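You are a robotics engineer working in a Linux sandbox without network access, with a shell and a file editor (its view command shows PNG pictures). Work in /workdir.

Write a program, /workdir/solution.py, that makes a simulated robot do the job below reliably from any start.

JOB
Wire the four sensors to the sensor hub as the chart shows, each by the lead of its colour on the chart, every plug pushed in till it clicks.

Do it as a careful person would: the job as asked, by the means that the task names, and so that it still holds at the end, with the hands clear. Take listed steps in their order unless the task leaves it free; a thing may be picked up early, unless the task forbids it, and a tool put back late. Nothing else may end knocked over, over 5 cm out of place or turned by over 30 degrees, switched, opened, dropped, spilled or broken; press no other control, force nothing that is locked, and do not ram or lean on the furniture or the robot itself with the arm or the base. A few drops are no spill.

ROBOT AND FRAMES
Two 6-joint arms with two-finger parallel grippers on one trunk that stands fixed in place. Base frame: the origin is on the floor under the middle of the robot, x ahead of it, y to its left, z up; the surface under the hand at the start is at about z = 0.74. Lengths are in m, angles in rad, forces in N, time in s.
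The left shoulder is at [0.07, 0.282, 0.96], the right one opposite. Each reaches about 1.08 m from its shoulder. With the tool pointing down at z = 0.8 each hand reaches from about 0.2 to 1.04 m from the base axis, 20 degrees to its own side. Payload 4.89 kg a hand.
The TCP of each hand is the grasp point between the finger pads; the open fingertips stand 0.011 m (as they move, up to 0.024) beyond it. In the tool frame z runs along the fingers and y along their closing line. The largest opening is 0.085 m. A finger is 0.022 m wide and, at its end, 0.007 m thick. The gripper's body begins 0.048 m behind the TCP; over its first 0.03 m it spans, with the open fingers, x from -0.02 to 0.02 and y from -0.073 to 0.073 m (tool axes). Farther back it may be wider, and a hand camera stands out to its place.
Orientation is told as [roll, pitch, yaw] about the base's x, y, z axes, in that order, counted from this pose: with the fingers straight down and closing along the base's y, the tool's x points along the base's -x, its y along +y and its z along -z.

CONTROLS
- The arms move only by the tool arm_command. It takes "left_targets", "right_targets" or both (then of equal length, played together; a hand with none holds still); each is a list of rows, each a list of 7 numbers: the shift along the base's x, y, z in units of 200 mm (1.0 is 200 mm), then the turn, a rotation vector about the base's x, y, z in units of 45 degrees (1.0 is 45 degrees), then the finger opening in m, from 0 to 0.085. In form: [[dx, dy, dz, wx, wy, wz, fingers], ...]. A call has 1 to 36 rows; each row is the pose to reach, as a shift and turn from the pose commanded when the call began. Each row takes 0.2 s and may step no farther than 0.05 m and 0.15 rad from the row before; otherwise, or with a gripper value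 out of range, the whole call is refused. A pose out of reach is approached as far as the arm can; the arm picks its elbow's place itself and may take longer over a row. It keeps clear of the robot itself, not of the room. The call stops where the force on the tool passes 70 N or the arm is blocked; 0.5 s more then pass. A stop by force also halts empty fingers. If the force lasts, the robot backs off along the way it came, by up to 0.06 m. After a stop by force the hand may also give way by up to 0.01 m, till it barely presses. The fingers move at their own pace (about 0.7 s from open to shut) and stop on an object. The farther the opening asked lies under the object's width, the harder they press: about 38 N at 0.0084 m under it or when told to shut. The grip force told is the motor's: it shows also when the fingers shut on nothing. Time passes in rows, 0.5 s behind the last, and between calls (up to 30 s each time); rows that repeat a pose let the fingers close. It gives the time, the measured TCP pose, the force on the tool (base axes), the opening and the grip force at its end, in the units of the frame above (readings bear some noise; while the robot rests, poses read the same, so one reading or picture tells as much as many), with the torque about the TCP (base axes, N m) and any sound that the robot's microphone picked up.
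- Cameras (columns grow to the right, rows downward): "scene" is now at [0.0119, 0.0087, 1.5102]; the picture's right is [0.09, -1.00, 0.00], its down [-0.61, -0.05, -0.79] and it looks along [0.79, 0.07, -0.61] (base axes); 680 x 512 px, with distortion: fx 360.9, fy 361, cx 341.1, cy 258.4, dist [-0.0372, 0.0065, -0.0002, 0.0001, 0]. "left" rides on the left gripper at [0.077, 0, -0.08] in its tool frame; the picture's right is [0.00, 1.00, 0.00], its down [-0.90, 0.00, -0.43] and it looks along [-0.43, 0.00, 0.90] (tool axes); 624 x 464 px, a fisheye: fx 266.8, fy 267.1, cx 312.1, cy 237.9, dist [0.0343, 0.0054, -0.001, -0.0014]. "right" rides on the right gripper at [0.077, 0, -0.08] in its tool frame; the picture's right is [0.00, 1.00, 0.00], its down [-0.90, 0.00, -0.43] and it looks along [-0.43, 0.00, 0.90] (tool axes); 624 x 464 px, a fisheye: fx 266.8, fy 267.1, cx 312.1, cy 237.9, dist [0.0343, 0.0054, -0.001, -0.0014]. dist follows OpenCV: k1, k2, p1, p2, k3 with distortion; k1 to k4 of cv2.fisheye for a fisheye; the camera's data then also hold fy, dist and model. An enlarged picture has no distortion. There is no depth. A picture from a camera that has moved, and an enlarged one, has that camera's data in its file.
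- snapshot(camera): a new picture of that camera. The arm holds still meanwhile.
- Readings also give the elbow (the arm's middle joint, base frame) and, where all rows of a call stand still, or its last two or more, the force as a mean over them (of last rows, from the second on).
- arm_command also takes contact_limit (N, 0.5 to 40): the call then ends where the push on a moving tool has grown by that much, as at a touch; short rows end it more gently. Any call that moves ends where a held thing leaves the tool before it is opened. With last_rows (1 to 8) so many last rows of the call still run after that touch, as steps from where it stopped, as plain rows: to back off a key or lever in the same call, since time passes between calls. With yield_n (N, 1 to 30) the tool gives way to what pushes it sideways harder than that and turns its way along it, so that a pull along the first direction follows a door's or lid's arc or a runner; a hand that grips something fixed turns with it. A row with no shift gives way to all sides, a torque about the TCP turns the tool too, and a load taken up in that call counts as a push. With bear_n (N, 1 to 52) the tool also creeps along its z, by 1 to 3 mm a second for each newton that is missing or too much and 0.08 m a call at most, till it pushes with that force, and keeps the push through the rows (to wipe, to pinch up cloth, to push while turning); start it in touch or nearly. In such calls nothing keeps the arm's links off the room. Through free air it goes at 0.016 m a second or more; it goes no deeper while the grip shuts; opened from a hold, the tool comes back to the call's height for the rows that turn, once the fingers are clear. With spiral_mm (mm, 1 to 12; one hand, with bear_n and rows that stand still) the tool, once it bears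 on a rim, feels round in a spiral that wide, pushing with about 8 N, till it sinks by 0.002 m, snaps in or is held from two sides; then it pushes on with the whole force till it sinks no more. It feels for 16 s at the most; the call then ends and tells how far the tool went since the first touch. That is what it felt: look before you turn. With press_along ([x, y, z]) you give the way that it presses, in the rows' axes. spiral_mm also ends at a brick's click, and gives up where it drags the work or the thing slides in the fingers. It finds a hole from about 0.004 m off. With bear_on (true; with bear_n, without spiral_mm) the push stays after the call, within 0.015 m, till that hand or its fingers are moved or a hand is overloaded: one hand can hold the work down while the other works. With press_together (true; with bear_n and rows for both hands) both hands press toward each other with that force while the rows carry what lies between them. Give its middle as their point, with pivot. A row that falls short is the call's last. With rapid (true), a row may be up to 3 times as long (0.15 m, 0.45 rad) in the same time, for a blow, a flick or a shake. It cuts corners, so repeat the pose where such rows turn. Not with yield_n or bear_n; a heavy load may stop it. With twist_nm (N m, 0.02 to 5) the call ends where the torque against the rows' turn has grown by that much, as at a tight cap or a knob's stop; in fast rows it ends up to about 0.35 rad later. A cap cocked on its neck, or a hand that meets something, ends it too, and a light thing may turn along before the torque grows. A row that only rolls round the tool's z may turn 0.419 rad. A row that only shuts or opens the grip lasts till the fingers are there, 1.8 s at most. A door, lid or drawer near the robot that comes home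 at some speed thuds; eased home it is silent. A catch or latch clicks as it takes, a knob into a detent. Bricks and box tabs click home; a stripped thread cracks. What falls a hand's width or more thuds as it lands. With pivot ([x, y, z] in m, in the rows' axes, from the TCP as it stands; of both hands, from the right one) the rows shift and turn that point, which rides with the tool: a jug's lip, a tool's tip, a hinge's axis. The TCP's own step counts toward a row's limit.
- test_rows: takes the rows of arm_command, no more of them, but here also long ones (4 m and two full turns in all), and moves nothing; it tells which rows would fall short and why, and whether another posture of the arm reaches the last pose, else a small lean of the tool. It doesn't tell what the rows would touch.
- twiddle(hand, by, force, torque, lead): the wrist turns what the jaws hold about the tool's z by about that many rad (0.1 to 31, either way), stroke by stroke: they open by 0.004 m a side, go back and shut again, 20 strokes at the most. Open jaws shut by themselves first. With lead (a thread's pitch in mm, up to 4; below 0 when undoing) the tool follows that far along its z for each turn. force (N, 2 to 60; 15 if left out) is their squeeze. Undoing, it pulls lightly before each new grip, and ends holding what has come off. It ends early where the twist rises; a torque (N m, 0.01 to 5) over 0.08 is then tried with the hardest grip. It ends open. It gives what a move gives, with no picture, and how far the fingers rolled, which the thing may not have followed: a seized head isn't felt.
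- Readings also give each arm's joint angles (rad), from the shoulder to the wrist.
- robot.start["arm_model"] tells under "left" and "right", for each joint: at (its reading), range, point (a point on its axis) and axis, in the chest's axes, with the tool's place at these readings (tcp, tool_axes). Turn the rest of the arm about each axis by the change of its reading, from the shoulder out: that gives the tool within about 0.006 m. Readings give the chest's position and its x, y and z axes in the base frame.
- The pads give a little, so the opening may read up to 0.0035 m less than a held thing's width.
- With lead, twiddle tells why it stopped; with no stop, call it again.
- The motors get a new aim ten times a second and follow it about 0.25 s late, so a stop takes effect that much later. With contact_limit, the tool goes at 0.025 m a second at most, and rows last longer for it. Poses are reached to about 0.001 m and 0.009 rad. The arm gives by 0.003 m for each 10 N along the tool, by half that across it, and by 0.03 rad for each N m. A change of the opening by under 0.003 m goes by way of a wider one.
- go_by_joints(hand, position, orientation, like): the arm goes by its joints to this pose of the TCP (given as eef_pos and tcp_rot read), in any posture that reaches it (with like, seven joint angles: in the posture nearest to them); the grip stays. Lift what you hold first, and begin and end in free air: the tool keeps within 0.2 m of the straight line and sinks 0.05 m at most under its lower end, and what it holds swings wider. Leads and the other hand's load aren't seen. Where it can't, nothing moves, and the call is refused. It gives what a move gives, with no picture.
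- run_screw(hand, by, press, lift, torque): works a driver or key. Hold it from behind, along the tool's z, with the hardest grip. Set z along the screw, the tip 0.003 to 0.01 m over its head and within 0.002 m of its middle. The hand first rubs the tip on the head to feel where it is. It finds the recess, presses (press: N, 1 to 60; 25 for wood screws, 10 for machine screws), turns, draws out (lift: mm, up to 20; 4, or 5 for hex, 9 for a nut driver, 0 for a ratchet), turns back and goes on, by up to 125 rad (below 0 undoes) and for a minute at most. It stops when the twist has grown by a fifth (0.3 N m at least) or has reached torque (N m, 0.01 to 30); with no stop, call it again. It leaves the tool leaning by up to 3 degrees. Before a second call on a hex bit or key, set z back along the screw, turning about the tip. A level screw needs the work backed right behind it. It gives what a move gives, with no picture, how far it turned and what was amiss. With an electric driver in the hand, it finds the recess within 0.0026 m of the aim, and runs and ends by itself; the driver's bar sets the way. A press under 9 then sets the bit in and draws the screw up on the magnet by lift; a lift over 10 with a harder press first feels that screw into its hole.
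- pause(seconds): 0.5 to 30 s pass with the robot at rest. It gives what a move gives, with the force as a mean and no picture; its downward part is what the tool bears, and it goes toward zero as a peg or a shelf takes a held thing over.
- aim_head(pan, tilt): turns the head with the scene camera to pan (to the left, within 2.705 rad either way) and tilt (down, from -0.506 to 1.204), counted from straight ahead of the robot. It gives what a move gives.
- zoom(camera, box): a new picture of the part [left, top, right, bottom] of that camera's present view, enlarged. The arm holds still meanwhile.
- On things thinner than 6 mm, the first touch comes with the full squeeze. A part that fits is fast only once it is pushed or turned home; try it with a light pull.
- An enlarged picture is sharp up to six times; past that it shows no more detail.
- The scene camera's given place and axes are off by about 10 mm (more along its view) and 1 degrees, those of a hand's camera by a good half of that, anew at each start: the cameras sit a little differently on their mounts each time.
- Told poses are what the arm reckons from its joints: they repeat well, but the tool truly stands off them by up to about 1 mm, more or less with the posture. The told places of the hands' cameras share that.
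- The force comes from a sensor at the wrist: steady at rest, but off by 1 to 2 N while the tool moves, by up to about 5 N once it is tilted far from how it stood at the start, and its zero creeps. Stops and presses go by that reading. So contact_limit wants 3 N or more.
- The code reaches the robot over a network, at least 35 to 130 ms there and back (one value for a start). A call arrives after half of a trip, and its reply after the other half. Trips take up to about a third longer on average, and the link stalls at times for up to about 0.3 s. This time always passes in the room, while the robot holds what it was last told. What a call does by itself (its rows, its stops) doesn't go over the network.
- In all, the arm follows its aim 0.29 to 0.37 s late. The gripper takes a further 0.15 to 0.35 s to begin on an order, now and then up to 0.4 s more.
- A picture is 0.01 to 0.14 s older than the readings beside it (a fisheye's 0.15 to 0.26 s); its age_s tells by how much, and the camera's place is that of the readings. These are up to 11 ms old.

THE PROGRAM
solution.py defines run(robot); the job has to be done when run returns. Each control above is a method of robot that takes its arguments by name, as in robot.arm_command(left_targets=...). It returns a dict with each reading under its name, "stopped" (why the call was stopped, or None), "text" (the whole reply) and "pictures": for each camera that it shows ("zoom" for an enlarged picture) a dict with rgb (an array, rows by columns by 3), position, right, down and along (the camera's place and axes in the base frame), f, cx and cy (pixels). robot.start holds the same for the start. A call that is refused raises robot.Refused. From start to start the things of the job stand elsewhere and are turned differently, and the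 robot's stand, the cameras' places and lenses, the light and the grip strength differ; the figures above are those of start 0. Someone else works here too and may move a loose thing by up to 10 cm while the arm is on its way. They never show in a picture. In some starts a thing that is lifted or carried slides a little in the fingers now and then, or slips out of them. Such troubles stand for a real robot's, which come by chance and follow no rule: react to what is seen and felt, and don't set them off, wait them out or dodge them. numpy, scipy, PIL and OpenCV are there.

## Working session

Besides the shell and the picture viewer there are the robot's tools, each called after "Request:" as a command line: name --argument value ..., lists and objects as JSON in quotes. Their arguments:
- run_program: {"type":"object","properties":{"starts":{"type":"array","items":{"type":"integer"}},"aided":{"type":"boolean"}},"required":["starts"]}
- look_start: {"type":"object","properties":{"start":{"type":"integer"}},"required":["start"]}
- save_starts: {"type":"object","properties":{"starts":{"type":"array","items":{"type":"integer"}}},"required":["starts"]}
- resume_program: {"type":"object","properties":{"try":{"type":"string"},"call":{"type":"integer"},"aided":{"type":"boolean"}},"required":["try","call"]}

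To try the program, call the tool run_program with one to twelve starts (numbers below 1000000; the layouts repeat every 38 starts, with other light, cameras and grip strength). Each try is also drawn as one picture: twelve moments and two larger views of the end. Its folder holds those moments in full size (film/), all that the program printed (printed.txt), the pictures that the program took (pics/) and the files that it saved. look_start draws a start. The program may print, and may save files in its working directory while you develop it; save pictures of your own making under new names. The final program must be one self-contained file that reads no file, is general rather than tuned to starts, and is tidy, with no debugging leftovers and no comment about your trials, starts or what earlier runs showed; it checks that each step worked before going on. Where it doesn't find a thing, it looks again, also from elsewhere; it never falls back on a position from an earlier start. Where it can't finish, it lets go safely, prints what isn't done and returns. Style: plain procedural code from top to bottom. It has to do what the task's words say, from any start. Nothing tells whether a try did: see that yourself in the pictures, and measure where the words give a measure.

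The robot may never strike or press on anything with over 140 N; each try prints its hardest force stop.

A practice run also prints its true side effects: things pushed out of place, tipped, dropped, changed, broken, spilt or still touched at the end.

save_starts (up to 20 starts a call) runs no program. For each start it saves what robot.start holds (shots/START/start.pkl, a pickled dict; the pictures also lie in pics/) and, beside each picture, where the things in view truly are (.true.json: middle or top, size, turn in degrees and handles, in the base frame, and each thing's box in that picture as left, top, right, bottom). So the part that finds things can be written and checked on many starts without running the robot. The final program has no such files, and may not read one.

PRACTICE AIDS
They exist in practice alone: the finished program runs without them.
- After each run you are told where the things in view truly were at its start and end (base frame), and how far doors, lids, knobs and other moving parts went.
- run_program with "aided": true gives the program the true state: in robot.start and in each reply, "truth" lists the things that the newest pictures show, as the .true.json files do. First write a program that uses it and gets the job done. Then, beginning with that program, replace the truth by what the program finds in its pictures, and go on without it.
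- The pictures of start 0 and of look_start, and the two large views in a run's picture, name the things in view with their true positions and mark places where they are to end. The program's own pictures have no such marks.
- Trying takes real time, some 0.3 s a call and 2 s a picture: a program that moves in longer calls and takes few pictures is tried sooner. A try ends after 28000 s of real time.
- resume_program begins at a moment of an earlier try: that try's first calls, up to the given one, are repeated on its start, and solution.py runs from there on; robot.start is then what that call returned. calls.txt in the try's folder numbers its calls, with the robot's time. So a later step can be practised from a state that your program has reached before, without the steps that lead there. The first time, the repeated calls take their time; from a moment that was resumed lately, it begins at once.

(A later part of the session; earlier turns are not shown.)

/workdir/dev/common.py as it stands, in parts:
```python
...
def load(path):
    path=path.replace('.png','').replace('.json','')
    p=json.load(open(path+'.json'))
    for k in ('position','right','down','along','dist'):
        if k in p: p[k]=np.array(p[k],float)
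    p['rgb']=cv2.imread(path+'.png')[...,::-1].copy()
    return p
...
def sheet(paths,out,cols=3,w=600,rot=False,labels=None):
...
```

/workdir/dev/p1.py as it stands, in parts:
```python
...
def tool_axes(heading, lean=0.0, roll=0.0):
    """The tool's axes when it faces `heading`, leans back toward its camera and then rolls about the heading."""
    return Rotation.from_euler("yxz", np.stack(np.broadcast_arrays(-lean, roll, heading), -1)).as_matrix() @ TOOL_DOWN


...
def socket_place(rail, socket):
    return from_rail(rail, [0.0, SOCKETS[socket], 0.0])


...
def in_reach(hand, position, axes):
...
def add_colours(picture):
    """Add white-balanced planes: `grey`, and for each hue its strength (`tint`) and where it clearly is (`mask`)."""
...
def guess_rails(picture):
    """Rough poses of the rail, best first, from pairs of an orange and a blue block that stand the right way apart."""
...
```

```bash
cd /workdir && cat > dev/t8.py <<'E'
import json,numpy as np
for k in range(38):
    T=json.load(open('shots/%d/pics/000_scene.true.json'%k))
    T=T if isinstance(T,list) else T.get('things',T)
    s=''
    for t in T:
        if 'lead' in t['name']:
            c=np.array(t['corners']); tip=c[2:].mean(0); m=c[:2].mean(0)
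            s+=' | %s z%3.0f L%3.0f y%4.0f'%(t['name'][0],(tip[2]-0.742)*1000,np.linalg.norm(tip-m)*1000,tip[1]*1000)
    print(k,s)
E
python dev/t8.py
```

```text
0  | y z  6 L225 y-146 | g z  0 L227 y 288 | r z  6 L223 y -56 | b z  0 L229 y 380
1  | y z-18 L 30 y -31 | g z  0 L229 y 524 | r z  6 L224 y -10 | b z  0 L229 y 440
2  | y z  3 L 45 y-205 | g z-50 L230 y 306 | r z  3 L 46 y-103 | b z  0 L225 y 352
3  | y z  6 L225 y -30 | g z  6 L 43 y 287 | r z  3 L 46 y -52 | b z  2 L230 y 394
4  | y z  6 L227 y-202 | g z  3 L 47 y 116 | r z  5 L 46 y-324 | b z  6 L227 y 221
5  | y z  6 L226 y -82 | g z  0 L229 y 326 | r z  6 L222 y -25 | b z  3 L 44 y 216
6  | y z  6 L227 y -64 | g z  3 L 44 y 302 | r z  4 L 40 y-192 | b z  3 L 42 y 217
7  | y z  6 L 49 y-288 | g z  0 L226 y 174 | r z  5 L 45 y-285 | b z  0 L227 y 210
8  | y z  3 L 44 y-317 | g z  3 L 54 y 228 | r z  6 L222 y-169 | b z  0 L229 y 176
9  | y z  6 L226 y -76 | g z  3 L 45 y 318 | r z  3 L 37 y-286 | b z  2 L243 y 318
10  | y z  3 L 45 y-310 | g z  3 L 44 y 158 | r z  3 L 46 y-224 | b z  3 L 44 y 160
11  | y z  6 L225 y -10 | g z  3 L 45 y 341 | r z  6 L224 y -12 | b z  4 L 42 y 234
12  | y z  6 L225 y -96 | g z  3 L 44 y 246 | r z  4 L 49 y-169 | b z  3 L 44 y 318
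13  | y z  6 L225 y-175 | g z  0 L229 y 336 | r z  6 L 53 y-148 | b z  0 L229 y 382
14  | y z  6 L225 y-164 | g z-12 L228 y 355 | r z  4 L 53 y-189 | b z  0 L226 y 338
15  | y z  6 L225 y-198 | g z  3 L 36 y 330 | r z  3 L 45 y-288 | b z  0 L228 y 342
16  | y z  6 L225 y -56 | g z  3 L 44 y 273 | r z  4 L 37 y-223 | b z  3 L 42 y 170
17  | y z  6 L225 y-177 | g z  0 L229 y 374 | r z  6 L224 y -26 | b z  3 L 43 y 231
18  | y z  3 L 45 y-239 | g z -6 L228 y 310 | r z  3 L 46 y-162 | b z 12 L228 y 294
19  | y z -2 L 45 y-132 | g z  3 L 44 y 198 | r z  6 L224 y  26 | b z  3 L 44 y 315
20  | y z  6 L225 y-104 | g z-10 L228 y 244 | r z  6 L224 y-104 | b z  0 L227 y 388
21  | y z-17 L 36 y-128 | g z  0 L229 y 404 | r z  3 L 46 y-119 | b z  3 L 41 y 298
22  | y z  6 L225 y -98 | g z  0 L228 y 397 | r z  5 L 40 y-244 | b z  0 L229 y 224
23  | y z  0 L 44 y-228 | g z  0 L229 y 329 | r z  3 L 47 y-189 | b z  0 L229 y 306
24  | y z  6 L225 y-302 | g z-32 L230 y  90 | r z  4 L 47 y-291 | b z  3 L 42 y 135
25  | y z -1 L 45 y-190 | g z  3 L 44 y 340 | r z  6 L223 y  -2 | b z  3 L 51 y 222
26  | y z-36 L 26 y-328 | g z -3 L229 y 266 | r z  3 L 47 y-292 | b z  3 L 32 y  90
27  | y z  3 L 45 y-328 | g z-50 L231 y 273 | r z  6 L240 y -93 | b z  0 L229 y 251
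28  | y z -1 L 44 y-178 | g z  4 L 52 y 216 | r z  3 L 47 y-258 | b z  0 L228 y 270
29  | y z  6 L224 y-273 | g z  3 L 44 y  36 | r z  6 L 49 y-374 | b z  0 L226 y 128
30  | y z  6 L225 y -90 | g z -8 L228 y 342 | r z  6 L223 y-160 | b z  0 L230 y 254
31  | y z  6 L225 y -64 | g z  3 L 44 y 223 | r z  6 L217 y -60 | b z  1 L227 y 406
32  | y z  3 L 53 y -97 | g z  4 L 44 y 313 | r z  3 L 32 y-214 | b z  0 L229 y 376
33  | y z  3 L 38 y-180 | g z  3 L 44 y 278 | r z  3 L 42 y-166 | b z  3 L 17 y 158
34  | y z-20 L 38 y-320 | g z  3 L 45 y 218 | r z  3 L 46 y-344 | b z  2 L216 y 215
35  | y z  6 L226 y -86 | g z  3 L 44 y 191 | r z  3 L 47 y-278 | b z  5 L 52 y 202
36  | y z  6 L226 y-143 | g z  3 L 44 y 114 | r z  6 L225 y-142 | b z  0 L229 y 385
37  | y z  6 L226 y -31 | g z  3 L 44 y 222 | r z  4 L 46 y-284 | b z  2 L228 y 370
```

```bash
cd /workdir && cat > dev/t9.py <<'E'
import sys,pickle; sys.path.insert(0,'dev')
from common import *
for f in ('p1','p2','p3'): exec(open('dev/%s.py'%f).read())
R=[]
for k in range(38):
    p=add_colours(load('shots/%d/pics/000_scene.png'%k))
    g=guess_rails(p)[0]; R.append(g)
R=np.array(R); print(np.round(R[np.argsort(R[:,1])][:,:2]*1000).astype(int).tolist())
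for x in (0.815,0.865):
  for y in (0,0.05,0.08,0.1,0.11):
    rail=np.array([x,y,0.794,0]); out=[]
    for lean in np.arange(0.2,0.8,0.05):
        ax=tool_axes(0.0,lean)
        if in_reach('right',socket_place(rail,'hub 2')+[-0.015,0,0.0]-0.016*ax[:,2],ax): out.append(round(lean,2))
    print(x,y,out[:1])
E
python dev/t9.py
```

```text
[[816, -114], [909, -108], [829, -94], [815, -93], [881, -81], [865, -74], [821, -52], [833, -37], [819, -23], [816, -16], [820, -10], [806, -8], [824, -8], [781, -5], [854, 1], [810, 2], [825, 2], [817, 2], [842, 4], [834, 4], [788, 4], [841, 16], [815, 21], [823, 26], [777, 27], [862, 43], [870, 47], [866, 51], [790, 57], [803, 59], [807, 59], [876, 59], [811, 62], [819, 67], [814, 73], [797, 74], [811, 103], [852, 112]]
0.815 0 [np.float64(0.2)]
0.815 0.05 [np.float64(0.2)]
0.815 0.08 [np.float64(0.2)]
0.815 0.1 [np.float64(0.2)]
0.815 0.11 [np.float64(0.2)]
0.865 0 [np.float64(0.2)]
0.865 0.05 [np.float64(0.25)]
0.865 0.08 [np.float64(0.3)]
0.865 0.1 [np.float64(0.4)]
0.865 0.11 [np.float64(0.45)]
```

```bash
cd /workdir && python - <<'E'
import sys; sys.path.insert(0,'dev')
from common import *
fs=['shots/%d/pics/000_scene.png'%k for k in (3,11,24,29,26,7)]
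sheet(fs,'v/a.png',3,600,labels=[f.split('/')[1] for f in fs])
import glob
print(cv2.imread(sorted(glob.glob('runs/010_start0/pics/*zoom.png'))[-1]).shape)
E
```

```text
(513, 680, 3)
```

View /workdir/v/a.png

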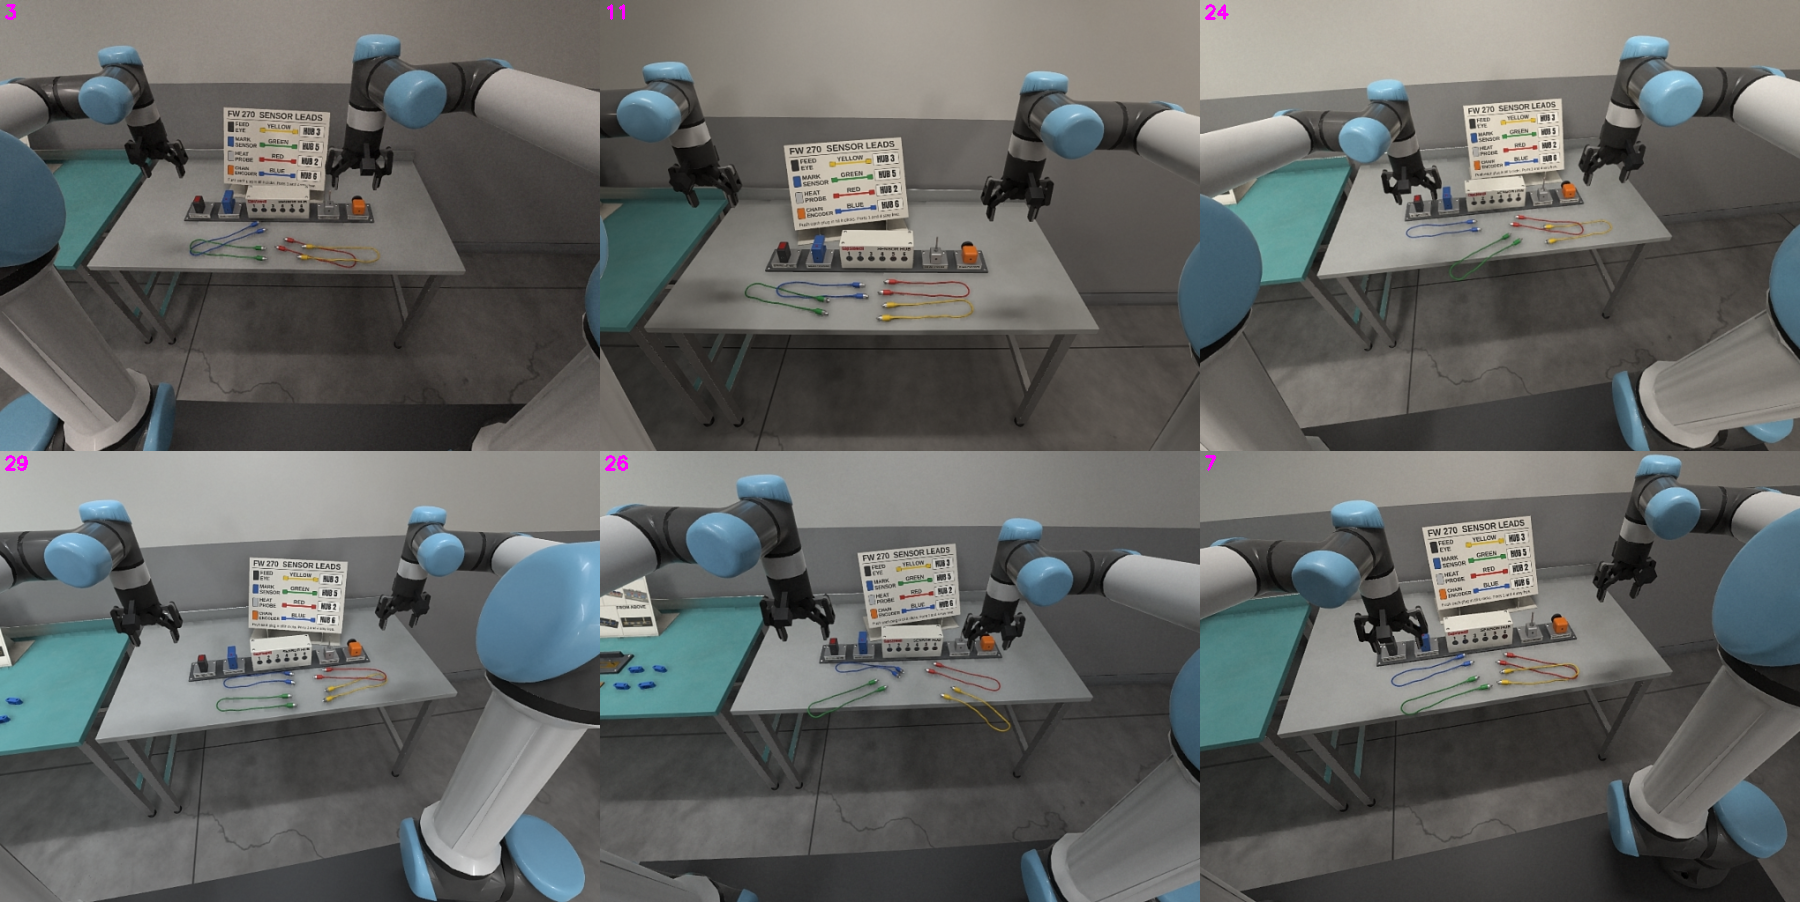

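```bash
cd /workdir && python - <<'E'
import sys; sys.path.insert(0,'dev')
from common import *
fs=[sorted(glob.glob('runs/010_start%d/pics/*scene.png'%k))[-1] for k in (0,24,1)]
print(fs)
sheet(fs,'v/a.png',3,500)
E
```

```text
['runs/010_start0/pics/006_scene.png', 'runs/010_start24/pics/006_scene.png', 'runs/010_start1/pics/006_scene.png']
```

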